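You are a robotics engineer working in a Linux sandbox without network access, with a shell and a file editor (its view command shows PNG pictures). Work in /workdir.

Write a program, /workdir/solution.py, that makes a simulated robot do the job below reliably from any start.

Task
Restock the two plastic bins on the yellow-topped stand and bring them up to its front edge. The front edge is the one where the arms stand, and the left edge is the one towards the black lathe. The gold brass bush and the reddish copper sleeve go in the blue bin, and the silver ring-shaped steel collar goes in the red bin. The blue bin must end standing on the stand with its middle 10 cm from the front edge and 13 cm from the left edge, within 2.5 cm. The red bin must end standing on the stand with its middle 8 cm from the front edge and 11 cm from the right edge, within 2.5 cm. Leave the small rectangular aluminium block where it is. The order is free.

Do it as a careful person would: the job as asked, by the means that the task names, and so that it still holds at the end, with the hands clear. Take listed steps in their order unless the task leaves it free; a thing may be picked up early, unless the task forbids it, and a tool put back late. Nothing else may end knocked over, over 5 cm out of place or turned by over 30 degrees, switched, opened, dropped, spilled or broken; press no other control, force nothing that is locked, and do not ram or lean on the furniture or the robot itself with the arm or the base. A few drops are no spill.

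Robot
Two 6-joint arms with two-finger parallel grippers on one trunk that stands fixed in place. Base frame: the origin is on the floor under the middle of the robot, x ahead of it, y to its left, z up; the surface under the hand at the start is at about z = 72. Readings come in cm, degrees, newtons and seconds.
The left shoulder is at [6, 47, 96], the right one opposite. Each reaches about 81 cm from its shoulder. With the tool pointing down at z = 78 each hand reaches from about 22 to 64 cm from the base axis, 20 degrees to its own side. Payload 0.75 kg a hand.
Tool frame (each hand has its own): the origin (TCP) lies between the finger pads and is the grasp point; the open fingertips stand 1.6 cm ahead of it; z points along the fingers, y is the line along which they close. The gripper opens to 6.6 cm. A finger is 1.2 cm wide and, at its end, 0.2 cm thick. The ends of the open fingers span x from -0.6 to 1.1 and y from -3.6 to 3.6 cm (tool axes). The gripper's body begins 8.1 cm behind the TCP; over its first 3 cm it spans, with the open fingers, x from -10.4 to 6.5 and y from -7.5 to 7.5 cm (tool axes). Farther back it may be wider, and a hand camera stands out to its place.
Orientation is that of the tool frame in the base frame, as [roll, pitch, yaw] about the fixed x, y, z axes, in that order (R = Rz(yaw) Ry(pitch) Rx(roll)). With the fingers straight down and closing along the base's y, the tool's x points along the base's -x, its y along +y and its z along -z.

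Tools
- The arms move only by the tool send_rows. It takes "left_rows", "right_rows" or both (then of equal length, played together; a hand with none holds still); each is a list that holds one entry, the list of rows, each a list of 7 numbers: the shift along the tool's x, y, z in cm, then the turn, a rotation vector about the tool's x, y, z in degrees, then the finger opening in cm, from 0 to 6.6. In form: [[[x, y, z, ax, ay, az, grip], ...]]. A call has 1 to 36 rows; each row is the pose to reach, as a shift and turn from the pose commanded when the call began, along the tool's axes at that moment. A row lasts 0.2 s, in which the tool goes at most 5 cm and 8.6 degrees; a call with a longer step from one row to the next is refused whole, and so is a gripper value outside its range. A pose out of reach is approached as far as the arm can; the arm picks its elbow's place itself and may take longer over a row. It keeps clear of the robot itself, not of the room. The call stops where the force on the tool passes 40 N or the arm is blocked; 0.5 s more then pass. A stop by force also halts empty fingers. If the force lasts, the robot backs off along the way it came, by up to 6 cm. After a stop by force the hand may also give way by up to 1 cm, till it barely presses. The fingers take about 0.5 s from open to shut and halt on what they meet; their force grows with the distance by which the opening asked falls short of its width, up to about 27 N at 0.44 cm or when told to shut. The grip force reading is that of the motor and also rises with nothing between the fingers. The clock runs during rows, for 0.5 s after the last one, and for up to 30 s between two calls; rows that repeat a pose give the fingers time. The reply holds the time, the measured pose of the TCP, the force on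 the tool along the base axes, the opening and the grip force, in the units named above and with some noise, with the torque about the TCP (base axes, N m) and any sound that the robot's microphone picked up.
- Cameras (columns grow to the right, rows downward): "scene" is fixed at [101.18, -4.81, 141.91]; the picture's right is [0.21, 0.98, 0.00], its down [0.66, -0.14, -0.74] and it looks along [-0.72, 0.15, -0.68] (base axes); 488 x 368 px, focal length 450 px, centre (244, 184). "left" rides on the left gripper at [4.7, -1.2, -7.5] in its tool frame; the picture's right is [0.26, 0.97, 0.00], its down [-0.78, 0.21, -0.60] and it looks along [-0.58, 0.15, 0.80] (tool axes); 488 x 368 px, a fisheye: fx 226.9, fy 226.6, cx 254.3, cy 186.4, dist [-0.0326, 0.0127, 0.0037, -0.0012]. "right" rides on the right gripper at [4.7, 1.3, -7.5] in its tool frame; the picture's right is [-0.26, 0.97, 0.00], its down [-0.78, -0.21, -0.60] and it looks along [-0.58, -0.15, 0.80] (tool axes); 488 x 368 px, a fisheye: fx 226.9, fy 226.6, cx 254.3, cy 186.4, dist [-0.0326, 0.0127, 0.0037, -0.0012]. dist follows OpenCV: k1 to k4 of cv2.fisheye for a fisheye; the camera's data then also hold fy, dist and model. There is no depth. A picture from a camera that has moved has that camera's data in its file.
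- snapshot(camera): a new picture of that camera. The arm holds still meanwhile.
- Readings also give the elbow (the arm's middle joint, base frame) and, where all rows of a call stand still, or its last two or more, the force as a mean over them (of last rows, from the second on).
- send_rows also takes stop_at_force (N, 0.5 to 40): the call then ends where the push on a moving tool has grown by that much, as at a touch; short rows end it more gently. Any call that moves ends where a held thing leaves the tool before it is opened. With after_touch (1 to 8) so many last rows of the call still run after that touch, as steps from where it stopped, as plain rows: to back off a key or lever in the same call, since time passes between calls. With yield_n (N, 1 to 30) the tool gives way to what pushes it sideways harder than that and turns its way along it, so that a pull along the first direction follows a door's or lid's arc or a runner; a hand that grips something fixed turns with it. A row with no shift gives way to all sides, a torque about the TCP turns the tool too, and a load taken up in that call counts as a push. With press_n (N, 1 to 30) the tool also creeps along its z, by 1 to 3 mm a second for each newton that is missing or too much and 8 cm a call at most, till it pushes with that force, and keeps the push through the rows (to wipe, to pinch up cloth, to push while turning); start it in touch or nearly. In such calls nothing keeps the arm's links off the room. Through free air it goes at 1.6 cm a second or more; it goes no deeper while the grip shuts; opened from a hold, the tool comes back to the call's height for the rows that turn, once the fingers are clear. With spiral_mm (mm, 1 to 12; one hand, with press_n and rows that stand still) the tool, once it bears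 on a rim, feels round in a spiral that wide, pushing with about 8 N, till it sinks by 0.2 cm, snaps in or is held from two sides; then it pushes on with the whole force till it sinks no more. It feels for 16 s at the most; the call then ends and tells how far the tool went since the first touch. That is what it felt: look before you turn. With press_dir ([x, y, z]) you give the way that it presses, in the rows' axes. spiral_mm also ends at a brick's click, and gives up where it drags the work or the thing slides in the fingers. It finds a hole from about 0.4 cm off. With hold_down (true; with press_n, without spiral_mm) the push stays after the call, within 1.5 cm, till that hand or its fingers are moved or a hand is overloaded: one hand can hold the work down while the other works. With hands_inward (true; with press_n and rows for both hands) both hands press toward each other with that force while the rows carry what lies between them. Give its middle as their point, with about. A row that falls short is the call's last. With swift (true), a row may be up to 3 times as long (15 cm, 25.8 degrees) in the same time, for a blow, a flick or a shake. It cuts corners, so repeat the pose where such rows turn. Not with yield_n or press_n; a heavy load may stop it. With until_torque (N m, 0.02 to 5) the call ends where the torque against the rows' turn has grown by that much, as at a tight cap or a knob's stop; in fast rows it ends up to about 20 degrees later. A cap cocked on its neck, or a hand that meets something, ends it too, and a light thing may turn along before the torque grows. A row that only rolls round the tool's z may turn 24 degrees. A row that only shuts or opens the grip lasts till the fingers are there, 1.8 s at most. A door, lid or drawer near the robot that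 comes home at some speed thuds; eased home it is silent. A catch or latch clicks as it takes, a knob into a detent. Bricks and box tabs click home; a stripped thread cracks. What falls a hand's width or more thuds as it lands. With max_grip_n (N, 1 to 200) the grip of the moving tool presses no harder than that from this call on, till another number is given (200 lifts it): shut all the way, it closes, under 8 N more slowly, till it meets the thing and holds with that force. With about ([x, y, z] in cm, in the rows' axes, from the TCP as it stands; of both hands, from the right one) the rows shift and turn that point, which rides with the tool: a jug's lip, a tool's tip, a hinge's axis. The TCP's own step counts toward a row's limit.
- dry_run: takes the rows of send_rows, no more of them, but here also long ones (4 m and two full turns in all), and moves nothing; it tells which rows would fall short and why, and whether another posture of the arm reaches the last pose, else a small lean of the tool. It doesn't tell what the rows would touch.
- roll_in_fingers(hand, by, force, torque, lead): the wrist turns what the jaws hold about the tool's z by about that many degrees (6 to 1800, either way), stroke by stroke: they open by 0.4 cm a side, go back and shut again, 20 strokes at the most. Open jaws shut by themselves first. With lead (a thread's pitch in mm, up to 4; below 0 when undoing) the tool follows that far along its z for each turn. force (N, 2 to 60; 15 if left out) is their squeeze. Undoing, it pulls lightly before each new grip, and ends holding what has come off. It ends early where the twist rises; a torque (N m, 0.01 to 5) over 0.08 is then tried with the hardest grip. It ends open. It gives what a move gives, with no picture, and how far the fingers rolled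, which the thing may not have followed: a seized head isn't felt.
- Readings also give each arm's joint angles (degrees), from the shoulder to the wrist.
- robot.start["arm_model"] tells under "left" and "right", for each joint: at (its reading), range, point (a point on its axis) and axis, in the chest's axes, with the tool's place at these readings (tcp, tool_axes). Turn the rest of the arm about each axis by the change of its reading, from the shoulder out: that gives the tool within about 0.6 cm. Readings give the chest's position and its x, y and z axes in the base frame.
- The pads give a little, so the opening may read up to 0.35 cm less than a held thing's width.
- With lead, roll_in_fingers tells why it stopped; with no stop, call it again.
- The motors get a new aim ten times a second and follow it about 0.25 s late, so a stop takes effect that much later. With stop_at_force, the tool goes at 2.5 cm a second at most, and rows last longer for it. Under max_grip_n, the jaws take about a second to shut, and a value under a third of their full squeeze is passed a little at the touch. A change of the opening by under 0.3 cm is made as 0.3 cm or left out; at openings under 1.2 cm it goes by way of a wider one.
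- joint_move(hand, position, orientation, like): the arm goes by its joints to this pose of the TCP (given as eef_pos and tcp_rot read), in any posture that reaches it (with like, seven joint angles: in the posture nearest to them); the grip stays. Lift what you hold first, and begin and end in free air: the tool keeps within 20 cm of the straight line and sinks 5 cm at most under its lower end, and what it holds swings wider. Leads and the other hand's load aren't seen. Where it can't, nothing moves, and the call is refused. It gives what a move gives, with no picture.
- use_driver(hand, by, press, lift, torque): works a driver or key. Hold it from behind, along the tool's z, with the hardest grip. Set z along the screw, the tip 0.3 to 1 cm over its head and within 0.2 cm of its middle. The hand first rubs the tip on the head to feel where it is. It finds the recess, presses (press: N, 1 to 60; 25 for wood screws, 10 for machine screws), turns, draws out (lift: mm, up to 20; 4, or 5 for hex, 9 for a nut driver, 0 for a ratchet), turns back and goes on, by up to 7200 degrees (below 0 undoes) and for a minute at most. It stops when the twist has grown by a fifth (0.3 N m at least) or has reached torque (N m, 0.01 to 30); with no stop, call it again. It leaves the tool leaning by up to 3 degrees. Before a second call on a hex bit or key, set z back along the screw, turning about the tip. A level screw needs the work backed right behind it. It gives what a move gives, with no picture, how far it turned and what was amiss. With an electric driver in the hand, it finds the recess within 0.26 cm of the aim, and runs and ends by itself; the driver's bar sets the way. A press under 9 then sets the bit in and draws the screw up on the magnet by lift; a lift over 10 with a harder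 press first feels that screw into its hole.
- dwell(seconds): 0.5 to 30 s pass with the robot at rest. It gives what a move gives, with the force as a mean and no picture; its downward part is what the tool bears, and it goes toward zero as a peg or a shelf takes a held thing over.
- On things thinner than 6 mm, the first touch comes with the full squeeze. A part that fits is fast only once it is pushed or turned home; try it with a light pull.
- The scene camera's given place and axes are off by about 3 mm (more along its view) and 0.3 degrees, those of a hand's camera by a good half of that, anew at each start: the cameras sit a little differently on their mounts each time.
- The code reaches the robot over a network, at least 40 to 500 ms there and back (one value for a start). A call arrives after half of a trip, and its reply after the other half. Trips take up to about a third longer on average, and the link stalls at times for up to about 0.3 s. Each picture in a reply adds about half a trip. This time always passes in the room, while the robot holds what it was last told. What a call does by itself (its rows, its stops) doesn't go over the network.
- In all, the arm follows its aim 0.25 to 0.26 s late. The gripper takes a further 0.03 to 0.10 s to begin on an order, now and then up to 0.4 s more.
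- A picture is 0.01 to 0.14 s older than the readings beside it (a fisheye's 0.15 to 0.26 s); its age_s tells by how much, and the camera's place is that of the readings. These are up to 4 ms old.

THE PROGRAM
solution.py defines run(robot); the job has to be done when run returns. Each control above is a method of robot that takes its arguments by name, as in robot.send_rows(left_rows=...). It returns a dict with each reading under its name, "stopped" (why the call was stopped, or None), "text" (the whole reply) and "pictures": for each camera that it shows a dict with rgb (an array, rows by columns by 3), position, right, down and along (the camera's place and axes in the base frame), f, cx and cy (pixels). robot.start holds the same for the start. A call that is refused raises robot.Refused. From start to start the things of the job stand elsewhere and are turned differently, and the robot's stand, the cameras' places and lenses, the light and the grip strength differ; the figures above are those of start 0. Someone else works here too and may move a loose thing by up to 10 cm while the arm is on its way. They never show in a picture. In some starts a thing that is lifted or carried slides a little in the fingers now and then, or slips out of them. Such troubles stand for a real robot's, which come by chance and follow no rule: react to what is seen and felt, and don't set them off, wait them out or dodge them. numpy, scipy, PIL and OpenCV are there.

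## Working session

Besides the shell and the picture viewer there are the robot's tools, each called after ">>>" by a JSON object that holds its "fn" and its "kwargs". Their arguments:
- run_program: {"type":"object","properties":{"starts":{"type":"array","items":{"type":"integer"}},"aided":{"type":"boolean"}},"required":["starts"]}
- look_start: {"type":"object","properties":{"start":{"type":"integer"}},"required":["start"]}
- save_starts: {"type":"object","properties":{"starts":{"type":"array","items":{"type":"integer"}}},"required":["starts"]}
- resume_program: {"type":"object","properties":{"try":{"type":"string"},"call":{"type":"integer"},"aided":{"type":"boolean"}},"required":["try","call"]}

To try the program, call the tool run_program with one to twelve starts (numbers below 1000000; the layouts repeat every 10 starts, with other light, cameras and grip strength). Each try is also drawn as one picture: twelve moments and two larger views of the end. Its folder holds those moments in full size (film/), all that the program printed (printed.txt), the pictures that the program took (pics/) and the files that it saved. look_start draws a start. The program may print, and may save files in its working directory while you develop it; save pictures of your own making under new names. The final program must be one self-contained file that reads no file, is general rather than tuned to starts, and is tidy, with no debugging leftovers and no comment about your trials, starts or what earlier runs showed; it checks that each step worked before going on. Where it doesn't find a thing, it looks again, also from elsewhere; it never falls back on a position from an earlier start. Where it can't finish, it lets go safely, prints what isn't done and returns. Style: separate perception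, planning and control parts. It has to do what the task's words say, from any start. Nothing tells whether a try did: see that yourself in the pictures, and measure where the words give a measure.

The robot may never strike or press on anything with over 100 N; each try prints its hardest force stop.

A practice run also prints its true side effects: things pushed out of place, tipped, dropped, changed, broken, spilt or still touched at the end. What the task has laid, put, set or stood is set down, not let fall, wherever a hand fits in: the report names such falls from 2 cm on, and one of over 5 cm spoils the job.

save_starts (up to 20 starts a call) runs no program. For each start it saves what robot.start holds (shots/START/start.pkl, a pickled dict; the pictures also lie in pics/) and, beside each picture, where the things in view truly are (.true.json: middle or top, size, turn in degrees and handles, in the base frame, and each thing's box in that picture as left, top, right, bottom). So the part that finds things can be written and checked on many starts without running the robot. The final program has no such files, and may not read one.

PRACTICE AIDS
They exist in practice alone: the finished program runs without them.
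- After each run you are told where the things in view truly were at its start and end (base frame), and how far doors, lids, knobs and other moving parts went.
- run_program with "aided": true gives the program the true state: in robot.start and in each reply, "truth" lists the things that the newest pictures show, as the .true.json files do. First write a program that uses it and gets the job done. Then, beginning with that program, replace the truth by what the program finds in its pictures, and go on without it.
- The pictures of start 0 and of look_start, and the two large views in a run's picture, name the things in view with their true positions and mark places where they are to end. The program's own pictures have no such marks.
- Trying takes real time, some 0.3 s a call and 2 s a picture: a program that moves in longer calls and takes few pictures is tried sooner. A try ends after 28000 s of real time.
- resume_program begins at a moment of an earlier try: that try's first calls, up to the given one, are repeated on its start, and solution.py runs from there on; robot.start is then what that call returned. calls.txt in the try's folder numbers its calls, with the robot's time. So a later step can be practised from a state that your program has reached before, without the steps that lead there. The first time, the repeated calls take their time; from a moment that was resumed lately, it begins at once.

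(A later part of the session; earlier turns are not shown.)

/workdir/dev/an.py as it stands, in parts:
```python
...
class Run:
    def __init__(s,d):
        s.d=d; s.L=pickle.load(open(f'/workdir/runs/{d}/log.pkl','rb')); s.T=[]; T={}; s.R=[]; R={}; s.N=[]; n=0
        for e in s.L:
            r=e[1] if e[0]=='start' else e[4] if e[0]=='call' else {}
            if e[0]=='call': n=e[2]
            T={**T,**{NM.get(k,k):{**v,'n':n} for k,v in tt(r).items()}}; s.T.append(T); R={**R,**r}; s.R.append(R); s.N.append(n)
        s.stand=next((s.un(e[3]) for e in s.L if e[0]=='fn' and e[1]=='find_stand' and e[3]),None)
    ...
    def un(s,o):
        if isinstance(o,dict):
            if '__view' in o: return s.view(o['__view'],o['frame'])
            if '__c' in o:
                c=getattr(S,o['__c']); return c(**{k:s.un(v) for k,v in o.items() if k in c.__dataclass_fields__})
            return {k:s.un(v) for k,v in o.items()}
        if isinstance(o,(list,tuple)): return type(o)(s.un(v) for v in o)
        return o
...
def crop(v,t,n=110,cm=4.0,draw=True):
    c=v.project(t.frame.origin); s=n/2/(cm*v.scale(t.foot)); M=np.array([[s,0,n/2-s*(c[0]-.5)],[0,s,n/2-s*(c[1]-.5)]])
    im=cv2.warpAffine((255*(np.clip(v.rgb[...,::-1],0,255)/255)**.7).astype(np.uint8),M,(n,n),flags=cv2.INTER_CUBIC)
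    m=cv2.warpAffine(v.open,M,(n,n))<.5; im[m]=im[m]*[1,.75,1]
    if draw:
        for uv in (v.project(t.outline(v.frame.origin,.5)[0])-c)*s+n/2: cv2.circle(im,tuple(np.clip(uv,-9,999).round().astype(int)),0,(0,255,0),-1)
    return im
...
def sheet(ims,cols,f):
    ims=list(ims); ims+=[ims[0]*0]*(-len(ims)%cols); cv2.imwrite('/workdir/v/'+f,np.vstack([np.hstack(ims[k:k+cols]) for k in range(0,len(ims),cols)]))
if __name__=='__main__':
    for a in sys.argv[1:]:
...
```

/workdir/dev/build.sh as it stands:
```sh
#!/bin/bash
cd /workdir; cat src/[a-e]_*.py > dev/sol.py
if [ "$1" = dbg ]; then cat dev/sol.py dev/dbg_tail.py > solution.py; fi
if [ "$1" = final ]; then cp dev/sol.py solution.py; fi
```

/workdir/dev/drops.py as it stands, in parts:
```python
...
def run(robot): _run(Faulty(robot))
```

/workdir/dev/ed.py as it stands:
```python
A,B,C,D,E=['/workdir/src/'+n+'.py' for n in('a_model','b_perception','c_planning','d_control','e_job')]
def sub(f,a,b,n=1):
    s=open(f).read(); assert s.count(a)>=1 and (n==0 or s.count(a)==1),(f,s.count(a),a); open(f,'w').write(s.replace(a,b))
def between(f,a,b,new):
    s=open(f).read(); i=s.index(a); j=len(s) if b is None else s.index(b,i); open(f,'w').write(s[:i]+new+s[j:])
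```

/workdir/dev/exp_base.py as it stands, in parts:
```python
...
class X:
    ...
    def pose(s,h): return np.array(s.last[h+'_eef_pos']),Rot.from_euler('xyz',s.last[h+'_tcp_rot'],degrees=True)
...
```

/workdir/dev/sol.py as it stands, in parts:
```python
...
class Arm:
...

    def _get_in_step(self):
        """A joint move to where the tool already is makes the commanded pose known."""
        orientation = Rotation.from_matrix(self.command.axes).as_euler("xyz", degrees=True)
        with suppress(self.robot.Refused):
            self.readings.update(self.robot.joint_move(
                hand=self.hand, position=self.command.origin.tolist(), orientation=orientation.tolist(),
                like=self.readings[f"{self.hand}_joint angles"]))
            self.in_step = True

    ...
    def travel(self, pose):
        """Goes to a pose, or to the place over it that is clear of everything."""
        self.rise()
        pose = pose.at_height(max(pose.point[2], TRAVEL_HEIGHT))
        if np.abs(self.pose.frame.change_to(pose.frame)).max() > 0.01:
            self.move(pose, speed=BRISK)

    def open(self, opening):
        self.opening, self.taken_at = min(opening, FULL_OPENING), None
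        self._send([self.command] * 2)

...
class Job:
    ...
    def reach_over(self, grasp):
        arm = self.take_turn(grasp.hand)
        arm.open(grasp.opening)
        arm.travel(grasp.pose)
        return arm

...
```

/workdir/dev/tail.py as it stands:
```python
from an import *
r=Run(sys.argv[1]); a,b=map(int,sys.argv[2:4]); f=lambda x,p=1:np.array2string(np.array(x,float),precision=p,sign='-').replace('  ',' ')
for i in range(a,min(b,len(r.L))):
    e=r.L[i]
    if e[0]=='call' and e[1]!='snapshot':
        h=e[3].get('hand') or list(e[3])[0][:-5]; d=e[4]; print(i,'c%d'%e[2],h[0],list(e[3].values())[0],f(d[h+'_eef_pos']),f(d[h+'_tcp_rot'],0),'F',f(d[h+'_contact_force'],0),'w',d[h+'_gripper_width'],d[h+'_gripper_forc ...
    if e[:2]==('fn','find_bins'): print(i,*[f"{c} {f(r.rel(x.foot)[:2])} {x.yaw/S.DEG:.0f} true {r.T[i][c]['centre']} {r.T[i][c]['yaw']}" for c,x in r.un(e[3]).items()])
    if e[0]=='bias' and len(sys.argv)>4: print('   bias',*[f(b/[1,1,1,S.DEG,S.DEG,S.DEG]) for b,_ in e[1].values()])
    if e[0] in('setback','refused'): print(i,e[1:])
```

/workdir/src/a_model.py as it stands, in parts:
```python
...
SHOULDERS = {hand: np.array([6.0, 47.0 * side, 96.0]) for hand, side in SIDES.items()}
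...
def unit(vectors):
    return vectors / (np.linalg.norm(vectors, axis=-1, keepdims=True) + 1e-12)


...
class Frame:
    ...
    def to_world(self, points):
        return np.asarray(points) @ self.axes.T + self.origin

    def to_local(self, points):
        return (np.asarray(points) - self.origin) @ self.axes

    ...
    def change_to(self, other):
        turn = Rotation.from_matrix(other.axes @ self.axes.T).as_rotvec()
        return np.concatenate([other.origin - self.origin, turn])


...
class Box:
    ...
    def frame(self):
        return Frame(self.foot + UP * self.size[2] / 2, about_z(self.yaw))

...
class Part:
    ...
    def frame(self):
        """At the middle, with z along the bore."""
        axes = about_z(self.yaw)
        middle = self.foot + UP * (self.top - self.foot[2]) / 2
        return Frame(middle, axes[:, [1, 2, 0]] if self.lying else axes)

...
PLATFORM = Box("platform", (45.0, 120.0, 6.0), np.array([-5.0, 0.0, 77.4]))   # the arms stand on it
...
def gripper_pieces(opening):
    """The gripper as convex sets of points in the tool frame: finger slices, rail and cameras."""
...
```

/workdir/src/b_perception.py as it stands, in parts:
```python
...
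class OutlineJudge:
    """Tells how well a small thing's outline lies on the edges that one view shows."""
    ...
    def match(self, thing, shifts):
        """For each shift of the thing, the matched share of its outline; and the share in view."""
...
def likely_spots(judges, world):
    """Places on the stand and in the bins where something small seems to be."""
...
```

>>> {"fn": "run_program", "kwargs": {"starts": [30,31,33,37,38,42], "aided": true}}

```text
start 30: the program ran to its end; ended at 573 s after 392 calls; force stops 0; side effects: none; picture: runs/010_start30/film.png
truly, at the start (base frame, cm): brass bush middle [42.9, 9.8, 73.2], turned -102.0 degrees; tray top [47.4, -6.5, 72.4], turned 0.0 degrees; copper sleeve middle [35.5, 22.0, 73.6], turned 169.0 degrees; steel collar middle [30.6, -10.9, 72.9], turned 76.0 degrees; tray top [50.0, 24.2, 72.4], turned 0.0 degrees; parts bin middle [47.4, -6.5, 76.0], turned 0.0 degrees; yellow stand top top [40.0, 5.0, 72.0], turned -90.0 degrees; parts bin middle [50.0, 24.2, 75.5], turned 0.0 degrees; aluminium block middle [56.0, 11.8, 73.0], turned -90.0 degrees
truly, at the end (base frame, cm): brass bush middle [55.5, -9.3, 73.6], turned 136.0 degrees; tray top [53.3, -10.3, 72.4], turned 0.0 degrees; copper sleeve middle [52.2, -4.9, 74.0], turned 129.0 degrees; steel collar middle [27.9, -11.3, 73.3], turned 135.0 degrees; tray top [26.8, -11.4, 72.4], turned -1.0 degrees; parts bin middle [53.3, -10.3, 76.0], turned 0.0 degrees; yellow stand top top [40.0, 5.0, 72.0], turned -90.0 degrees; parts bin middle [26.8, -11.4, 75.5], turned -1.0 degrees
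Looking again: the left arm was stopped: stopped in row 7 (left hand): the held thing left the tool; the commanded pose is now the measured one
drop left 9 11 [51.05, 24.05, 74.41] 3.42
Looking again: the left arm was stopped: test drop
drop left 5 7 [51.35, 24.05, 87.68] 3.43
Looking again: the left arm was stopped: test drop
drop left 9 11 [43.08, 8.97, 84.99] 2.32
Looking again: the left arm was stopped: test drop
Looking again: the left arm was stopped: stopped in row 9 (left hand): the held thing left the tool; the commanded pose is now the measured one
Looking again: the left arm was stopped: stopped in row 6 (left hand): the held thing left the tool; the commanded pose is now the measured one
Looking again: the right hand doesn't line up with the blue bin
Looking again: the right hand doesn't line up with the blue bin
Looking again: the right hand doesn't line up with the blue bin
Looking again: the right hand doesn't line up with the blue bin
Looking again: the right hand doesn't line up with the blue bin
Looking again: the right hand doesn't line up with the blue bin
Looking again: the right hand doesn't line up with the blue bin
Looking again: the right hand doesn't line up with the blue bin
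Not done: the blue bin isn't at its place, the red bin isn't at its place.

start 31: the program ran to its end; ended at 287 s after 183 calls; force stops 0; side effects: none; picture: runs/010_start31/film.png
truly, at the start (base frame, cm): brass bush middle [36.9, 21.1, 73.2], turned 155.0 degrees; tray top [50.5, 2.1, 72.4], turned 0.0 degrees; copper sleeve middle [30.2, 25.0, 73.6], turned -59.0 degrees; steel collar middle [42.7, 15.9, 72.9], turned 105.0 degrees; tray top [55.7, 28.8, 72.4], turned 0.0 degrees; parts bin middle [50.5, 2.1, 76.0], turned 0.0 degrees; yellow stand top top [45.0, 10.0, 72.0], turned -90.0 degrees; parts bin middle [55.7, 28.8, 75.5], turned 0.0 degrees; aluminium block middle [61.0, 16.2, 73.0], turned -90.0 degrees
truly, at the end (base frame, cm): brass bush middle [29.6, 30.1, 73.6], turned 107.0 degrees; tray top [35.0, 21.9, 72.4], turned -1.0 degrees; copper sleeve middle [33.1, 27.2, 74.0], turned -104.0 degrees; steel collar middle [32.5, -3.8, 73.3], turned -179.0 degrees; tray top [32.5, -4.0, 72.4], turned 0.0 degrees; parts bin middle [35.0, 21.9, 76.0], turned -1.0 degrees; yellow stand top top [45.0, 10.0, 72.0], turned -90.0 degrees; parts bin middle [32.5, -4.0, 75.5], turned 0.0 degrees
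drop left 7 10 [37.37, 20.95, 83.5] 2.26
Looking again: the left arm was stopped: test drop
drop left 7 11 [52.69, 2.19, 76.28] 2.24
Looking again: the left arm was stopped: test drop
Both bins are stocked and stand at the front edge.

start 33: the program ran to its end; ended at 249 s after 162 calls; force stops 0; side effects: none; picture: runs/010_start33/film.png
truly, at the start (base frame, cm): brass bush middle [30.0, -5.7, 73.2], turned -92.0 degrees; tray top [48.9, -15.8, 72.4], turned 0.0 degrees; copper sleeve middle [39.0, 5.0, 73.6], turned 5.0 degrees; steel collar middle [38.6, -1.9, 72.9], turned 137.0 degrees; tray top [52.3, 16.4, 72.4], turned 0.0 degrees; parts bin middle [48.9, -15.8, 76.0], turned 0.0 degrees; yellow stand top top [45.0, 0.0, 72.0], turned -90.0 degrees; parts bin middle [52.3, 16.4, 75.5], turned 0.0 degrees; aluminium block middle [58.0, 1.5, 73.0], turned -90.0 degrees
truly, at the end (base frame, cm): brass bush middle [34.8, 9.8, 73.6], turned -108.0 degrees; tray top [34.8, 12.1, 72.4], turned 0.0 degrees; copper sleeve middle [37.2, 15.9, 74.0], turned -11.0 degrees; steel collar middle [34.0, -13.4, 73.3], turned -162.0 degrees; parts bin middle [34.8, 12.1, 76.0], turned 0.0 degrees; yellow stand top top [45.0, 0.0, 72.0], turned -90.0 degrees; parts bin middle [33.3, -13.8, 75.5], turned 0.0 degrees
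Both bins are stocked and stand at the front edge.

start 37: the program ran to its end; ended at 514 s after 329 calls; force stops 0; side effects: none; picture: runs/010_start37/film.png
truly, at the start (base frame, cm): brass bush middle [27.5, 3.6, 73.2], turned 10.0 degrees; tray top [53.9, -2.9, 72.4], turned 0.0 degrees; copper sleeve middle [22.9, 18.4, 73.6], turned 143.0 degrees; steel collar middle [35.5, 3.1, 72.9], turned 140.0 degrees; tray top [55.4, 22.6, 72.4], turned 0.0 degrees; parts bin middle [53.9, -2.9, 76.0], turned 0.0 degrees; yellow stand top top [40.0, 5.0, 72.0], turned -90.0 degrees; parts bin middle [55.4, 22.6, 75.5], turned 0.0 degrees
truly, at the end (base frame, cm): brass bush middle [27.7, 12.2, 73.6], turned -53.0 degrees; tray top [30.1, 17.3, 72.4], turned -1.0 degrees; copper sleeve middle [28.7, 14.6, 73.5], turned 49.0 degrees; steel collar middle [28.6, -8.8, 73.3], turned -175.0 degrees; tray top [27.7, -9.1, 72.4], turned 0.0 degrees; parts bin middle [30.1, 17.3, 76.0], turned -1.0 degrees; yellow stand top top [40.0, 5.0, 72.0], turned -90.0 degrees; parts bin middle [27.7, -9.1, 75.5], turned 0.0 degrees
Looking again: the steel collar isn't where it was seen
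drop left 1 10 [39.93, -4.52, 76.32] 3.5
Looking again: the left arm was stopped: test drop
Looking again: the left arm was stopped: stopped in row 6 (left hand): the held thing left the tool; the commanded pose is now the measured one
Looking again: the left arm was stopped: stopped in row 10 (left hand): the held thing left the tool; the commanded pose is now the measured one
drop left 9 11 [44.1, 10.13, 84.77] 2.04
Looking again: the left arm was stopped: test drop
drop left 10 13 [32.14, 0.79, 84.57] 2.07
Looking again: the left arm was stopped: test drop
Looking again: the copper sleeve isn't in the blue bin
Looking again: the copper sleeve isn't in the blue bin
Both bins are stocked and stand at the front edge.

start 38: the program ran to its end; ended at 328 s after 218 calls; force stops 0; side effects: none; picture: runs/010_start38/film.png
truly, at the start (base frame, cm): brass bush middle [34.7, 11.6, 73.2], turned -144.0 degrees; tray top [54.0, -3.6, 72.4], turned 0.0 degrees; copper sleeve middle [39.3, 7.1, 73.6], turned -163.0 degrees; steel collar middle [41.1, 13.2, 72.9], turned 27.0 degrees; tray top [57.0, 25.4, 72.4], turned 0.0 degrees; parts bin middle [54.0, -3.6, 76.0], turned 0.0 degrees; yellow stand top top [45.0, 10.0, 72.0], turned -90.0 degrees; parts bin middle [57.0, 25.4, 75.5], turned 0.0 degrees
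truly, at the end (base frame, cm): 
drop left 10 11 [57.66, 25.74, 74.34] 3.52
Looking again: the left arm was stopped: test drop
drop left 5 7 [41.64, 13.44, 86.88] 3.52
Looking again: the left arm was stopped: test drop
drop left 3 11 [41.48, 15.61, 78.13] 3.5
Looking again: the left arm was stopped: test drop
Both bins are stocked and stand at the front edge.

start 42: the program ran to its end; ended at 312 s after 210 calls; force stops 0; side effects: none; picture: runs/010_start42/film.png
truly, at the start (base frame, cm): brass bush middle [27.5, -1.6, 73.2], turned -146.0 degrees; tray top [56.4, -11.1, 72.4], turned 0.0 degrees; copper sleeve middle [36.4, 3.2, 73.6], turned -113.0 degrees; steel collar middle [43.6, -7.5, 72.9], turned 119.0 degrees; tray top [54.6, 15.0, 72.4], turned 0.0 degrees; parts bin middle [56.4, -11.1, 76.0], turned 0.0 degrees; yellow stand top top [45.0, 5.0, 72.0], turned -90.0 degrees; parts bin middle [54.6, 15.0, 75.5], turned 0.0 degrees; aluminium block middle [61.0, 3.2, 73.0], turned -90.0 degrees
truly, at the end (base frame, cm): brass bush middle [32.3, 14.0, 73.6], turned 155.0 degrees; tray top [35.1, 17.2, 72.4], turned 0.0 degrees; copper sleeve middle [38.8, 15.3, 74.0], turned -147.0 degrees; steel collar middle [33.8, -8.9, 73.3], turned 162.0 degrees; parts bin middle [35.1, 17.2, 76.0], turned 0.0 degrees; yellow stand top top [45.0, 5.0, 72.0], turned -90.0 degrees; parts bin middle [32.6, -8.8, 75.5], turned 0.0 degrees
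drop right 5 11 [53.42, -14.15, 79.02] 2.3
Looking again: the right arm was stopped: test drop
drop right 1 10 [36.57, 3.49, 76.39] 2.05
Looking again: the right arm was stopped: test drop
drop left 1 10 [44.05, -7.01, 76.59] 3.43
Looking again: the left arm was stopped: test drop
Both bins are stocked and stand at the front edge.
```

```bash
cd /workdir/dev; export OMP_NUM_THREADS=1 OPENBLAS_NUM_THREADS=1; python an.py '010*3[07]'
python - <<'E'
from an import *
import subprocess
r=Run('010_start30'); i=[k for k,e in enumerate(r.L) if e[0]=='setback' and 'line up' in e[1]][0]
print(subprocess.run(['python','tail.py',r.d,str(i-40),str(i+1),'b'],capture_output=True,text=True).stdout)
for k in range(i-40,i):
    e=r.L[k]
    if e[0]=='move': w=r.un(e[2]); print(k,[(p.point,round(p.yaw/S.DEG),round(p.lean/S.DEG)) for p in w][-1],'aim',r.un(e[3]).origin,'cmd',r.un(e[4]).origin,'read',r.un(e[5]).origin,r.R[k]['right_joint angles'])
print([e[4]['text'] for e in r.L[:i] if e[:2]==('call','send_rows')][-1][-500:])
E
```

```text
010_start30 S4 | #21 st:L~16 c1.2 a a a STOP c21 !!#50 left arm was stopped: stopped in row 7 (left h S4 | #69 st:L~16 c1.3 a a a STOP c45 !!#108 left arm was stopped: test drop STOP c46 !!#111 left arm was stopped: test drop S4 | #128 BLUEx1:R~0 c10.0 S4 | #187 co:L~0 c0.0 a a a S4 | #243 br:L~0 c0.1 a a a STOP c113 !!#272 left arm was stopped: test drop S4[#290 br4.2] | #291 br:L~16 c1.7 a#305:4.3 a#311:4.2 a#317:4.1 STOP c133 !!#320 left arm was stopped: stopped in row 9 (left h S4 | #339 br:L~16 c1.2 a#353:0.8 a#359:0.9 a#365:0.8 STOP c153 !!#368 left arm was stopped: stopped in row 6 (left h S4[#386 br0.1L] | #387 BLUEx2:R~0 c10.0 S4[#469 br0.2L] | #470 br:R~24 c1.9 a#484:0.6L a#490:0.2L a#496:0.2L S4 | #526 REDx3:L~0 c11.0 S4[#584 br0.0L] | #585 BLUEx3:R~12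 c12.0 !!#617 right hand doesn't line up with the blue bin S4 | #633 BLUEx3:R~12 c12.0 !!#665 right hand doesn't line up with the blue bin S4[#680 br0.1L] | #681 BLUEx3:R~12 c12.0 !!#713 right hand doesn't line up with the blue bin S4 | #729 BLUEx3:R~12 c12.0 !!#761 right hand doesn't line up with the blue bin S3[#776 br0.1L] | #777 BLUEx3:R~12 c12.0 !!#809 right hand doesn't line up with the blue bin S4 | #825 BLUEx3:R~12 c12.0 !!#857 right hand doesn't line up with the blue bin S4[#872 br0.0L] | #873 BLUEx3:R~12 c12.0 !!#905 right hand doesn't line up with the blue bin S4 | #921 BLUEx3:R~12 c12.0 !!#953 right hand doesn't line up with the blue bin
010_start37 S4 | #21 st:L~0 c0.0 a aNone !!#42 steel collar isn't where it was seen S3 | #58 br:R~0 c0.0 a a a S4[#113 bl0.9] | #114 st:L~16 c1.1 a a a STOP c58 !!#143 left arm was stopped: test drop S3 | #162 st:L~16 c1.2 a a a a S4 | #224 BLUEx2:R~12 c11.0 S4 | #283 co:L~-24 c1.6 a a a STOP c128 !!#312 left arm was stopped: stopped in row 6 (left h S4 | #331 co:L~-24 c1.6 a a a STOP c149 !!#362 left arm was stopped: stopped in row 10 (left  S3 S3 S3 S4[#419 co0.3L] | #420 BLUEx3:L~0 c10.0 S4[#478 co0.1L] | #479 co:L~0 c0.3 a#493:0.2L a#499:0.2L a#505:2.5L a#512:0.2L a#519:0.1L STOP c215 !!#522 left arm was stopped: test drop S4 | #541 co:L~-8 c0.7 a a a STOP c236 SOUND c236 !!#572 left arm was stopped: test drop S4[#590 co0.1L] | #591 BLUEx1:L~12 c11.0 S4[#649 co0.1L] | #650 REDx4:L~12 c12.0 S4[#708 co0.0L] I2[#720 st23.5L] I2 !!#732 copper sleeve isn't in the blue bin S4[#745 co0.1L] I2[#757 st23.5L] I2 !!#769 copper sleeve isn't in the blue bin S4[#782 co0.2L] I3[#794 co0.1L] I1
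582 blue [ 53.4 -10.3] 0 true [53.3, -10.3, 76.0] 0.0 red [ 26.7 -11.5] -0 true [26.8, -11.4, 75.5] -1.0
   bias [-0.6 0.1 0.3 -1.3 1.8 1.4] [-0.4 0.1 -0.0 0.4 0.2 -1.2]
586 c245 l 10 [ 28.8 39.8 109.8] [178.  0. 133.] F [10. -5. 5.] w 3.05 0.1 
588 c246 r 2 [ 36.3 -11.6 108.6] [-180.  -0. -73.] F [-16. -18. -14.] w 3.13 0.2 
589 c247 r 16 [ 53.6 -19.5 86.5] [-180.  12. -177.] F [-18. -10.  1.] w 3.13 0.0 
591 c248 r 5 [ 53.6 -19.5 83.1] [-180.  12. -177.] F [1. 0. 5.] w 3.13 0.0 
597 blue [ 53.3 -10.1] 0 true [53.3, -10.3, 76.0] 0.0 red [ 26.7 -11.3] -1 true [26.8, -11.4, 75.5] -1.0
   bias [-0.5 -0.1 0.0 0.3 0.1 -1.3]
599 c251 r 2 [ 53.7 -19.2 83.0] [-179.  11. -177.] F [-10. -6.  2.] w 3.13 0.1 
601 c252 r 7 [ 53.7 -19.1 77.6] [-180.  12. -177.] F [6. 3. 4.] w 3.13 0.0 
607 blue [ 53.3 -10.1] 0 true [53.3, -10.3, 76.0] 0.0 red [ 26.7 -11.3] -1 true [26.8, -11.4, 75.5] -1.0
   bias [-0.5 -0.2 0.1 0.4 0.2 -1.4]
609 c255 r 7 [ 53.6 -18.9 77.7] [-180.  12. -177.] F [5. 3. 5.] w 3.13 0.0 
615 blue [ 53.3 -10.1] 0 true [53.3, -10.3, 76.0] 0.0 red [ 26.7 -11.3] -1 true [26.8, -11.4, 75.5] -1.0
   bias [-0.5 -0.2 0.0 0.5 0.3 -1.3]
617 ("the right hand doesn't line up with the blue bin",)

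587 (array([  28.00,   40.00,  110.00]), -45, 0) aim [  28.60   39.88  109.71] cmd [  28.38   40.02  110.23] read [  28.82   39.82  109.82] [49.7, 24.1, 0.0, 51.1, -0.5, 105.0, -57.4]
590 (array([ 52.90, -20.30,  87.00]), 0, 12) aim [ 53.34 -20.37  87.02] cmd [ 53.78 -20.26  87.80] read [ 53.59 -19.46  86.49] [32.3, 38.2, 0.0, 70.9, -6.9, 61.4, 32.4]
592 (array([ 52.90, -20.30,  83.65]), 0, 12) aim [ 53.34 -20.37  83.67] cmd [ 53.49 -20.43  83.91] read [ 53.62 -19.47  83.14] [32.2, 40.8, 0.0, 73.0, -7.2, 56.5, 32.8]
600 (array([ 52.89, -20.15,  83.65]), 0, 12) aim [ 53.38 -20.04  83.63] cmd [ 53.79 -19.74  84.39] read [ 53.66 -19.17  83.01] [32.5, 41.4, 0.0, 72.0, -7.2, 57.2, 33.0]
602 (array([ 52.89, -20.15,  78.10]), 0, 12) aim [ 53.38 -20.04  78.08] cmd [ 53.47 -19.94  78.33] read [ 53.69 -19.10  77.63] [32.5, 46.6, 0.0, 73.5, -7.8, 50.4, 34.2]
610 (array([ 52.88, -20.15,  78.10]), 0, 12) aim [ 53.38 -19.96  78.04] cmd [ 53.43 -19.79  78.29] read [ 53.64 -18.95  77.66] [32.8, 46.5, 0.0, 73.8, -8.2, 50.0, 34.9]
7.7]
left_elbow: [-0.0, 49.11, 125.9]
right_eef_pos: [53.64, -18.95, 77.66]
right_tcp_rot: [-179.6, 11.9, -177.4]
right_contact_force: [5.4, 3.3, 4.8]
right_torque: [-0.13, 0.33, -0.02]
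right_gripper_width: 3.13
right_gripper_force: 0.0
right_joint angles: [32.8, 46.5, 0.0, 73.8, -8.2, 50.0, 34.9]
right_elbow: [27.71, -33.0, 112.3]
right joints allow a turn about the tool's z of: [140.0, -210.0]
chest position: [-0.01, -0.03, 95.99]
chest axes: [[1.0, 0.0, 0.0], [0.0, 1.0, 0.0], [0.0, 0.0, 1.0]]
```

```bash
cd /workdir/dev; export OMP_NUM_THREADS=1 OPENBLAS_NUM_THREADS=1; cat > res.py <<'E'
from an import *
def res(r,k):
    e=r.L[k]; aim,rd=r.un(e[3]),r.un(e[5]); c=aim.change_to(rd); rad=S.unit((aim.origin-S.SHOULDERS[e[1]])*[1,1,0]); tan=np.cross(S.UP,rad)
    return np.r_[c[:3]@rad,c[:3]@tan,c[2],c[3:]@rad/S.DEG,c[3:]@tan/S.DEG,c[5]/S.DEG]
if __name__=='__main__':
  for d in sorted(glob.glob('/workdir/runs/'+sys.argv[1])):
    if '008' in d: continue
    r=Run(d.split('/')[-1]); o=[]
    for h in S.SIDES:
        a=np.array([res(r,k) for k,e in enumerate(r.L) if e[:2]==('move',h)]); o+=[h[0],np.median(a[-6:],0)]
    odd={re.sub(r'[\d.]+','N',l) for e in r.L if e[:2]==('call','send_rows') for l in e[4]['text'].split('\n') if not re.match(r't:|left_|right_|chest|(left|right) joints|stop',l)} if (re:=__import__('re')) else 0
    print(r.d,*o,[x[:90] for x in odd])
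E
python res.py '0[01][0679]*'
python - <<'E'
from res import *
r=Run('010_start30')
for k,e in enumerate(r.L[:600]):
    if e[:2]==('move','right') and k>380: print(k,r.N[k],r.un(e[3]).origin,res(r,k),r.R[k]['right_joint angles'][3::3])
E
```

```text
006_start10 l [-0.02  0.14  0.03  0.02 -0.01 -0.11] r [ 0.64 -0.05  0.02  0.08 -0.06  0.25] []
006_start11 l [ 0.04  0.08  0.03  0.15 -0.03  0.16] r [ 0.02 -0.03  0.02 -0.04 -0.01  0.04] []
006_start12 l [ 0.13  0.03  0.06  0.06 -0.12  0.26] r [-0.02  0.10  0.01 -0.03 -0.02 -0.02] []
006_start13 l [ 0.00  0.00  0.00  0.00  0.00  0.00] r [ 0.04 -0.05  0.06 -0.09 -0.17  0.02] ['left hand out of reach, approached as far as the arm can: row N (row N: joint N at its end']
006_start14 l [ 0.01  0.05 -0.10  0.04  0.07 -0.24] r [ 0.10 -0.02  0.08 -0.08 -0.21  0.03] []
006_start15 l [ 0.42 -0.02 -0.12  0.08 -0.12 -0.37] r [-0.05 -0.05  0.02 -0.03  0.11  0.13] ['heard: thud']
006_start16 l [-0.13 -0.06  0.08  0.05 -0.22 -0.07] r [-0.01  0.04  0.05  0.01 -0.07 -0.02] []
006_start17 l [ 0.01  0.03  0.09  0.00 -0.11  0.10] r [-0.01  0.02  0.11 -0.03 -0.07  0.04] []
006_start18 l [-0.04 -0.04  0.22  0.01  0.11  0.20] r [ 0.03 -0.03  0.02 -0.16 -0.14 -0.11] ['left hand out of reach, approached as far as the arm can: row N (row N: the arm would meet']
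006_start19 l [ 0.01 -0.15 -0.01  0.06  0.04  0.07] r [ 0.04 -0.06  0.15 -0.02 -0.32 -0.08] []
006_start6 l [ 0.06 -0.04  0.12  0.04 -0.05 -0.04] r [ 0.03 -0.11  0.18 -0.00 -0.23 -0.01] []
006_start9 l [-0.07  0.04  0.09  0.00  0.15  0.21] r [ 0.00 -0.11  0.14 -0.02 -0.24 -0.02] []
007_start10 l [ 0.05 -0.05  0.06  0.04 -0.17 -0.28] r [-0.02  0.01 -0.04  0.07  0.04 -0.01] []
007_start13 l [ 0.10  0.04  0.18  0.02 -0.15 -0.09] r [ 0.05  0.03  0.11  0.06 -0.04  0.07] []
007_start15 l [ 0.08 -0.09 -0.04  0.04 -0.14  0.18] r [-0.01 -0.05  0.02 -0.05 -0.10  0.05] []
007_start21 l [-0.00 -0.00 -0.00  0.15  0.04 -0.05] r [ 0.02  0.07  0.12 -0.15 -0.19  0.01] []
007_start24 l [-0.06 -0.04 -0.09  0.02  0.19 -0.19] r [ 0.45  0.17 -0.20 -0.05  0.31  0.42] []
007_start26 l [ 0.05  0.05  0.12  0.01 -0.08  0.02] r [ 0.06 -0.01  0.05  0.03 -0.08 -0.07] []
007_start27 l [ 0.03  0.08  0.13  0.13 -0.07 -0.09] r [ 0.56  0.06  0.00  0.03  0.16  0.06] []
007_start28 l [ 0.08 -0.06  0.52 -0.10 -0.05  0.20] r [ 0.13  0.03  0.00  0.01 -0.14 -0.09] ['left hand out of reach, approached as far as the arm can: row N (row N: the arm would meet']
009_start34 l [-0.04  0.04 -0.06  0.09  0.11 -0.13] r [ 0.03 -0.00  0.03 -0.00 -0.04 -0.04] []
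009_start35 l [-0.00  0.02  0.08 -0.01 -0.02 -0.01] r [ 0.02 -0.04  0.02 -0.07 -0.04  0.08] []
009_start36 l [ 0.32 -0.00 -0.34 -0.05  0.25 -0.21] r [ 0.03 -0.01  0.12  0.01 -0.10  0.08] []
009_start39 l [-0.02  0.06  0.08 -0.00  0.07  0.12] r [ 0.03  0.02  0.19 -0.01 -0.24 -0.01] []
010_start30 l [-0.01 -0.02  0.13  0.12 -0.44 -0.04] r [ 0.74  0.74 -0.50  0.14  0.42  1.02] []
010_start31 l [-0.04 -0.08  0.09  0.06  0.10  0.00] r [ 0.06 -0.01  0.07 -0.05 -0.13 -0.14] []
010_start33 l [ 0.02  0.03  0.07  0.03 -0.19 -0.02] r [-0.10 -0.10  0.02 -0.07 -0.05  0.08] []
010_start37 l [ 0.00  0.06  0.14  0.03 -0.19  0.11] r [ 0.51  0.24 -0.51 -0.11  0.55  0.78] ['heard: thud']
010_start38 l [ 0.01  0.07  0.04  0.12 -0.03  0.04] r [ 0.11 -0.09  0.04  0.04 -0.12 -0.03] ['heard: thud']
010_start42 l [-0.05  0.16  0.03 -0.00  0.07  0.02] r [ 0.01 -0.02  0.01  0.02 -0.14  0.06] []
392 164 [29.67 -6.52 86.82] [ 0.54  0.04 -0.23  0.28  0.46  1.37] [83.8, -31.4]
394 165 [29.67 -6.52 83.47] [ 0.59  0.15 -0.23  0.19  0.41  1.37] [85.7, -31.3]
402 168 [29.56 -6.39 83.61] [ 0.49  0.15 -0.42  0.48  0.35  1.06] [85.7, -31.0]
404 169 [29.56 -6.39 78.06] [ 0.53  0.27 -0.27  0.30  0.25  1.06] [87.2, -30.7]
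419 175 [29.58 -5.80 79.48] [ 0.26  0.27 -0.91  0.40  1.39  0.93] [85.7, -29.8]
421 176 [ 45.61 -10.52  79.48] [ 0.39  0.47 -0.77  0.51  1.19  0.93] [62.4, -48.9]
423 177 [ 45.61 -10.52  77.98] [ 0.66  0.37 -0.24  0.20  0.53  0.94] [62.5, -48.8]
431 180 [45.85 -9.80 79.50] [ 0.51  0.53 -0.87  0.09  1.25  1.06] [58.6, -48.3]
433 181 [ 45.55 -10.56  79.50] [ 0.31  0.49 -1.24  0.31  1.19  1.11] [62.8, -48.4]
435 182 [ 45.55 -10.56  78.00] [ 0.55  0.45 -0.26  0.07  0.47  0.61] [63.0, -47.8]
443 185 [45.65 -9.86 79.54] [ 0.52  0.63 -0.61  0.30  0.80  1.32] [59.5, -47.8]
445 186 [ 45.55 -10.56  79.54] [ 0.32  0.60 -1.18  0.33  1.30  1.08] [62.3, -48.3]
447 187 [ 45.55 -10.56  78.04] [ 0.53  0.49 -0.29  0.09  0.58  1.19] [62.5, -48.3]
456 191 [ 45.55 -10.54  86.95] [ 0.63  0.35 -0.53  0.00  0.36  1.00] [58.1, -48.3]
458 192 [ 35.95 -12.18 108.86] [ 0.73  0.05 -0.10  0.12  0.00  0.82] [50.5, -58.0]
475 199 [ 38.36   5.05  86.98] [ 0.47  0.51 -0.54  0.31  0.65  1.31] [40.9, 67.0]
477 200 [ 38.36   5.05  83.16] [ 0.42  0.62 -0.66  0.59  0.95  1.07] [43.6, 69.2]
486 203 [ 39.43   5.22  77.73] [ 0.34  0.48 -0.73  0.40  0.73  1.03] [40.5, 70.1]
492 205 [ 38.98   5.21  73.83] [ 0.34  0.64  0.11  0.13  0.37  0.87] [36.6, 76.4]
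499 208 [ 39.11   5.15  84.91] [ 0.53  0.51 -0.57  0.31  0.58  0.67] [34.1, 71.2]
501 209 [ 55.61 -10.30  84.91] [ 0.63  0.63 -0.76  0.12  0.78  0.83] [49.7, -12.5]
509 212 [ 55.37 -10.21  74.43] [ 0.54  0.52 -0.19  0.06  0.82  0.67] [53.4, -13.5]
512 214 [ 55.37 -10.21  86.86] [ 0.85  0.55 -0.21  0.11  0.52  1.07] [47.9, -12.8]
514 215 [ 36.09 -12.09 108.78] [ 0.67  0.26 -0.09  0.21 -0.00  0.77] [49.6, -57.7]
528 220 [ 28.49 -40.01 110.00] [ 1.09  0.36 -0.19 -0.03 -0.06  1.35] [104.0, -29.1]
575 241 [ 35.97 -12.27 108.92] [ 0.74  0.23 -0.33  0.12  0.11  0.65] [51.2, -57.4]
590 247 [ 53.34 -20.37  87.02] [ 0.67  0.66 -0.53  0.19  0.64  1.11] [70.9, 32.4]
592 248 [ 53.34 -20.37  83.67] [ 0.69  0.64 -0.53  0.23  0.51  1.33] [73.0, 32.8]
```

```bash
cd /workdir/dev; export OMP_NUM_THREADS=1 OPENBLAS_NUM_THREADS=1; python - <<'E'
from res import *
for d,h,n in(('010_start30','right',20),('007_start24','right',17),('006_start15','left',12)):
    r=Run(d); print(d,[e for e in r.L if e[0]=='refused'])
    for k,e in [(k,e) for k,e in enumerate(r.L) if e[:2]==('move',h)][:n]: print(k,r.N[k],r.un(e[3]).origin,res(r,k),e[8])
for d in('006_start18','007_start28'):
    r=Run(d)
    for k,e in enumerate(r.L):
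        if e[:2]==('call','send_rows') and 'out of reach' in e[4]['text']: print(d,k,e[3],e[4]['left_eef_pos'],e[4]['left_joint angles'],[l for l in e[4]['text'].split('\n') if 'out of' in l])
E
```

```text
010_start30 []
6 4 [ 28.00 -40.00 110.00] [ 0.07  0.01  0.12 -0.04 -0.81 -0.30] 6.6
10 6 [ 39.00 -17.00 109.00] [-0.02 -0.04  0.08 -0.04  0.13 -0.30] 6.6
23 10 [ 27.91 -40.09 109.91] [ 0.16  0.08  0.18 -0.07 -0.43  0.22] 6.6
59 26 [ 35.39 -12.35 108.82] [ 0.30  0.06 -0.19  0.10  0.37  0.03] 6.6
71 30 [ 27.95 -40.04 109.92] [ 0.39  0.19  0.13 -0.03 -0.41  0.43] 6.6
118 50 [ 44.46 -20.05 106.69] [ 0.39  0.14 -0.11  0.11  0.29  0.24] 6.6
133 56 [39.21 -6.78 86.94] [ 0.18  0.19 -0.18  0.15  0.77  0.73] 3.0
135 57 [39.21 -6.78 83.59] [ 0.16  0.21 -0.30  0.14  0.63  0.53] 3.0
143 60 [39.50 -6.66 83.57] [ 0.18  0.32 -0.17  0.03  0.54  0.41] 3.0
145 61 [39.50 -6.66 78.02] [ 0.21  0.26 -0.25  0.16  0.39  0.41] 3.0
160 67 [39.42 -6.34 79.50] [-0.02  0.24 -0.76  0.17  1.01  0.44] 0.0
162 68 [29.74 -6.26 79.50] [ 0.04  0.16 -0.54  0.07  0.81  0.35] 0.0
164 69 [29.74 -6.26 78.00] [ 0.16  0.31 -0.17  0.25  0.33  0.26] 0.0
173 73 [29.75 -6.24 86.87] [ 0.26  0.14 -0.14  0.11  0.51  0.48] 3.0
175 74 [ 35.95 -12.41 108.78] [ 0.34  0.04 -0.13  0.11  0.34 -0.21] 3.0
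189 79 [ 28.59 -40.00 109.95] [ 0.48  0.28  0.07 -0.01 -0.19  0.79] 3.0
233 98 [ 36.06 -12.27 108.86] [ 0.31  0.16 -0.12  0.07  0.06 -0.01] 3.0
245 102 [ 28.79 -40.01 110.03] [ 0.41  0.16  0.05 -0.08 -0.25  0.62] 3.0
281 118 [ 36.26 -12.28 108.94] [ 0.30  0.13 -0.17  0.12  0.13  0.21] 3.0
293 122 [ 28.91 -39.93 110.14] [ 0.46  0.20  0.12 -0.00 -0.30  0.65] 3.0
007_start24 []
6 4 [ 28.00 -40.00 110.00] [ 0.04  0.10  0.02 -0.09 -0.27 -0.20] 6.6
10 6 [ 39.00 -17.00 109.00] [-0.01 -0.06  0.22 -0.00 -0.22 -0.20] 6.6
23 10 [ 27.96 -39.75 110.17] [ 0.26 -0.02  0.00 -0.19 -0.62  0.28] 6.6
73 32 [ 39.01 -12.95 106.55] [ 0.45 -0.27 -0.17  0.17  0.35  0.59] 6.6
88 38 [ 53.89 -10.23  87.16] [ 0.31 -0.09 -0.21 -0.34  0.40  0.04] 3.0
90 39 [ 53.89 -10.23  83.81] [ 0.38 -0.02 -0.38 -0.18  0.27  0.24] 3.0
98 42 [54.28 -9.86 83.89] [ 0.35 -0.06 -0.36  0.02  0.38  0.34] 3.0
100 43 [54.28 -9.86 78.34] [ 0.28 -0.07 -0.38 -0.10  0.23  0.10] 3.0
115 49 [54.48 -9.79 79.83] [-0.06  0.08 -1.28 -0.11  1.19  0.31] 0.0
117 50 [48.31 -9.63 79.83] [ 0.11  0.16 -1.30 -0.04  1.19  0.84] 0.0
119 51 [48.31 -9.63 78.33] [ 0.23  0.15 -0.61 -0.21  0.56  0.71] 0.0
128 55 [48.30 -9.61 87.26] [ 0.45  0.19 -0.55  0.15  0.29  0.72] 3.0
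130 56 [ 42.17 -15.33 106.12] [ 0.39  0.38 -0.20  0.25  0.13  0.33] 3.0
147 63 [ 42.33   5.68  87.18] [ 0.17  0.24 -0.52  0.40  0.75  0.63] 4.800000000000001
149 64 [ 42.33   5.68  83.36] [ 0.37  0.23 -0.37  0.05  0.43  0.46] 4.800000000000001
158 67 [ 42.15   5.77  78.61] [ 0.24  0.29 -0.45 -0.03  0.31  0.47] 4.800000000000001
164 69 [ 42.23   5.86  74.51] [ 0.17  0.25 -0.34 -0.00  0.67  0.55] 4.800000000000001
006_start15 []
3 2 [  28.00   40.00  110.00] [ 0.21 -0.13 -0.16  0.09 -0.27  0.10] 6.6
8 5 [  39.00   17.00  109.00] [-0.29  0.10  0.29 -0.05  0.09  0.10] 6.6
23 10 [  27.86   39.43  110.21] [ 0.29  0.05  0.25  0.07 -0.48 -0.35] 6.6
65 28 [  44.73   21.92  108.57] [ 0.21 -0.14  0.15  0.05  0.04 -0.24] 6.6
77 32 [  27.91   39.60  110.19] [ 0.68 -0.16  0.13  0.02 -0.18 -0.80] 6.6
121 51 [  44.77   22.10  108.55] [ 0.44  0.20  0.21 -0.18  0.14  0.01] 6.6
136 57 [ 55.95  19.83  87.19] [ 0.25 -0.59 -0.27 -0.08  0.74 -0.70] 3.0
138 58 [ 55.95  19.83  82.84] [ 0.32 -0.25 -0.19  0.04  0.24 -0.39] 3.0
146 61 [ 56.24  19.89  82.78] [ 0.47 -0.20 -0.06  0.16  0.20 -0.38] 3.0
148 62 [ 56.24  19.89  77.23] [ 0.27 -0.13 -0.09  0.03  0.25 -0.28] 3.0
163 68 [ 56.37  19.66  78.76] [ 0.10 -0.05 -0.73 -0.08  0.83 -0.56] 0.0
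165 69 [ 42.50  10.66  78.76] [-0.05 -0.02 -0.69  0.06  0.96 -0.61] 0.0
006_start18 465 {'left_rows': 7} [23.57, -1.66, 76.79] [71.9, 49.0, 0.0, 69.9, -5.1, 64.4, -17.8] ["left hand out of reach, approached as far as the arm can: row 6 (row 6: the arm would meet the robot's body; short by 0.4 cm and 0.0 degrees)"]
007_start28 335 {'left_rows': 7} [23.42, -1.39, 76.87] [72.0, 48.6, 0.0, 70.6, -5.2, 64.4, -17.4] ["left hand out of reach, approached as far as the arm can: row 6 (row 6: the arm would meet the robot's body; short by 0.5 cm and 0.0 degrees)"]
```

```bash
cd /workdir/dev; export OMP_NUM_THREADS=1 OPENBLAS_NUM_THREADS=1; python - <<'E'
from ed import *
sub(D,"_get_in_step","get_in_step",0)
sub(D,'''        """A joint move to where the tool already is makes the commanded pose known."""''','''        """A joint move on the spot makes the commanded pose known; a stop of either arm resets that pose."""''')
sub(E,"""        arm.open(grasp.opening)
        arm.travel(grasp.pose)
        return arm""","""        arm.get_in_step()
        arm.open(grasp.opening)
        arm.travel(grasp.pose)
        return arm""")
E
./build.sh dbg
python - <<'E'
from res import *
O=[]
for d in sorted(glob.glob('/workdir/runs/0[01][045679]*')):
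    r=Run(d.split('/')[-1])
    for k,e in enumerate(r.L):
        if e[0]=='move' and r.L[k-1][0]=='call':
            cmd=r.un(e[4]); w=r.R[k][e[1]+'_gripper_width']
            if cmd.origin[0]>32 or cmd.origin[2]>86: continue
            def cl(w):
                P=cmd.to_world(np.vstack(S.gripper_pieces(w))); q=np.abs(S.PLATFORM.frame.to_local(P))-S.PLATFORM.half; return np.linalg.norm(np.maximum(q,0),axis=1).min()
            O.append((cl(w),cl(6.6),r.d,k,e[1][0],cmd.origin,r.R[k][e[1]+'_tcp_rot'],w,'BODY'*('body' in r.L[k-1][4]['text'])))
for o in sorted(O,key=lambda o:o[0])[:14]+[o for o in O if o[-1]]: print('%.1f %.1f'%o[:2],*o[2:])
print()
for o in sorted(O,key=lambda o:o[1])[:10]: print('%.1f %.1f'%o[:2],*o[2:])
r=Run('010_start37'); ims=[]
for i in (720,757,794):
    V,W=r.un(r.L[i][2]); R=r.un(r.L[i][3]); b=R['brass bush']
    print(i,{n:t.foot for n,t in R.items()},[s[:2] for s in S.likely_spots([S.OutlineJudge(V[0],W)],W)])
    ims.append(crop(V[0],b,300,8))
v,W,p,_=r.un(r.L[505][2]); ims.append(crop(v,r.un(r.L[505][3]),300,6))
sheet(ims,4,'a.png')
E
```

```text
0.6 0.0 007_start28 336 l [23.41 -1.49 76.60] [176.7, -4.9, 88.3] 2.97 BODY
0.8 0.0 006_start18 466 l [23.49 -1.82 76.71] [176.7, -4.6, 88.1] 3.04 BODY
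1.1 0.0 007_start28 237 l [23.51 -1.37 76.96] [177.8, -4.6, 87.5] 0.35 
1.3 0.1 006_start18 355 l [23.66 -1.74 77.19] [177.4, -4.9, 87.3] 0.35 
1.7 0.0 007_start28 225 l [22.50 -2.05 77.27] [179.7, -4.1, 86.3] 0.35 
1.8 1.8 007_start26 268 l [ 26.41 -14.46  77.94] [-176.9, 21.8, 94.1] 0.34 
1.8 0.0 006_start18 343 l [22.23 -2.03 77.33] [-179.7, -5.0, 87.4] 0.35 
1.9 1.9 006_start16 343 r [ 28.80 -28.85  77.18] [179.4, 20.0, 178.6] 0.35 
2.0 2.0 007_start27 262 l [ 24.35  16.10  74.46] [-179.9, -16.3, -162.3] 5.8 
2.0 2.0 010_start37 80 r [ 27.96   4.20  74.40] [-177.3, -0.9, -117.4] 5.01 
2.1 0.8 007_start21 262 l [ 24.13  24.78  77.74] [177.2, -0.8, 87.3] 0.38 
2.2 2.2 007_start27 158 r [ 27.60   4.06  74.45] [-178.2, -1.8, -87.1] 4.97 
2.2 0.0 006_start18 341 l [22.28 -2.18 79.03] [-179.6, -5.2, 87.2] 0.35 
2.2 2.2 009_start35 291 l [ 27.30 -11.62  77.60] [177.3, 14.0, 88.1] 0.35 
0.8 0.0 006_start18 466 l [23.49 -1.82 76.71] [176.7, -4.6, 88.1] 3.04 BODY
0.6 0.0 007_start28 336 l [23.41 -1.49 76.60] [176.7, -4.9, 88.3] 2.97 BODY

2.4 0.0 006_start11 343 l [ 23.00  24.75  77.95] [178.6, -1.7, 87.0] 0.36 
2.2 0.0 006_start18 341 l [22.28 -2.18 79.03] [-179.6, -5.2, 87.2] 0.35 
1.8 0.0 006_start18 343 l [22.23 -2.03 77.33] [-179.7, -5.0, 87.4] 0.35 
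2.5 0.0 006_start18 351 l [22.35 -2.56 80.51] [177.8, -5.4, 87.8] 0.35 
0.8 0.0 006_start18 466 l [23.49 -1.82 76.71] [176.7, -4.6, 88.1] 3.04 BODY
2.4 0.0 007_start28 223 l [22.55 -2.19 78.96] [179.9, -4.5, 86.2] 0.36 
1.7 0.0 007_start28 225 l [22.50 -2.05 77.27] [179.7, -4.1, 86.3] 0.35 
0.6 0.0 007_start28 336 l [23.41 -1.49 76.60] [176.7, -4.9, 88.3] 2.97 BODY
1.1 0.0 007_start28 237 l [23.51 -1.37 76.96] [177.8, -4.6, 87.5] 0.35 
2.8 0.1 007_start28 233 l [22.66 -2.69 80.62] [178.2, -4.9, 87.0] 0.35 
720 {'brass bush': array([ 27.42,  12.06,  72.40]), 'steel collar': array([ 28.48,  14.54,  72.40])} [array([ 27.28,  12.60]), array([ 37.32,  25.81]), array([ 17.76,   8.63]), array([ 22.74,   1.87]), array([ 18.99,   1.63]), array([48.71, -5.23]), array([ 53.01,   7.76]), array([ 53.00,   4.51])]
757 {'brass bush': array([ 27.41,  12.01,  72.40]), 'steel collar': array([ 28.49,  14.53,  72.40])} [array([ 27.53,  12.35]), array([ 53.26,   8.01]), array([ 17.76,   8.38]), array([ 37.07,  26.07]), array([48.71, -5.48]), array([21.98, -0.13]), array([ 19.24,   1.38]), array([ 17.75,   4.38])]
794 {'brass bush': array([ 27.47,  12.01,  72.40]), 'copper sleeve': array([ 28.39,  14.47,  72.40]), 'steel collar': array([28.39, -8.96, 72.40])} [array([ 27.53,  12.35]), array([29.45, -9.16]), array([34.23, -0.67]), array([ 58.09,  31.74]), array([ 60.09,  31.73]), array([ 23.08,  26.87]), array([ 53.08,  27.51]), array([ 53.80,  18.76])]
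```

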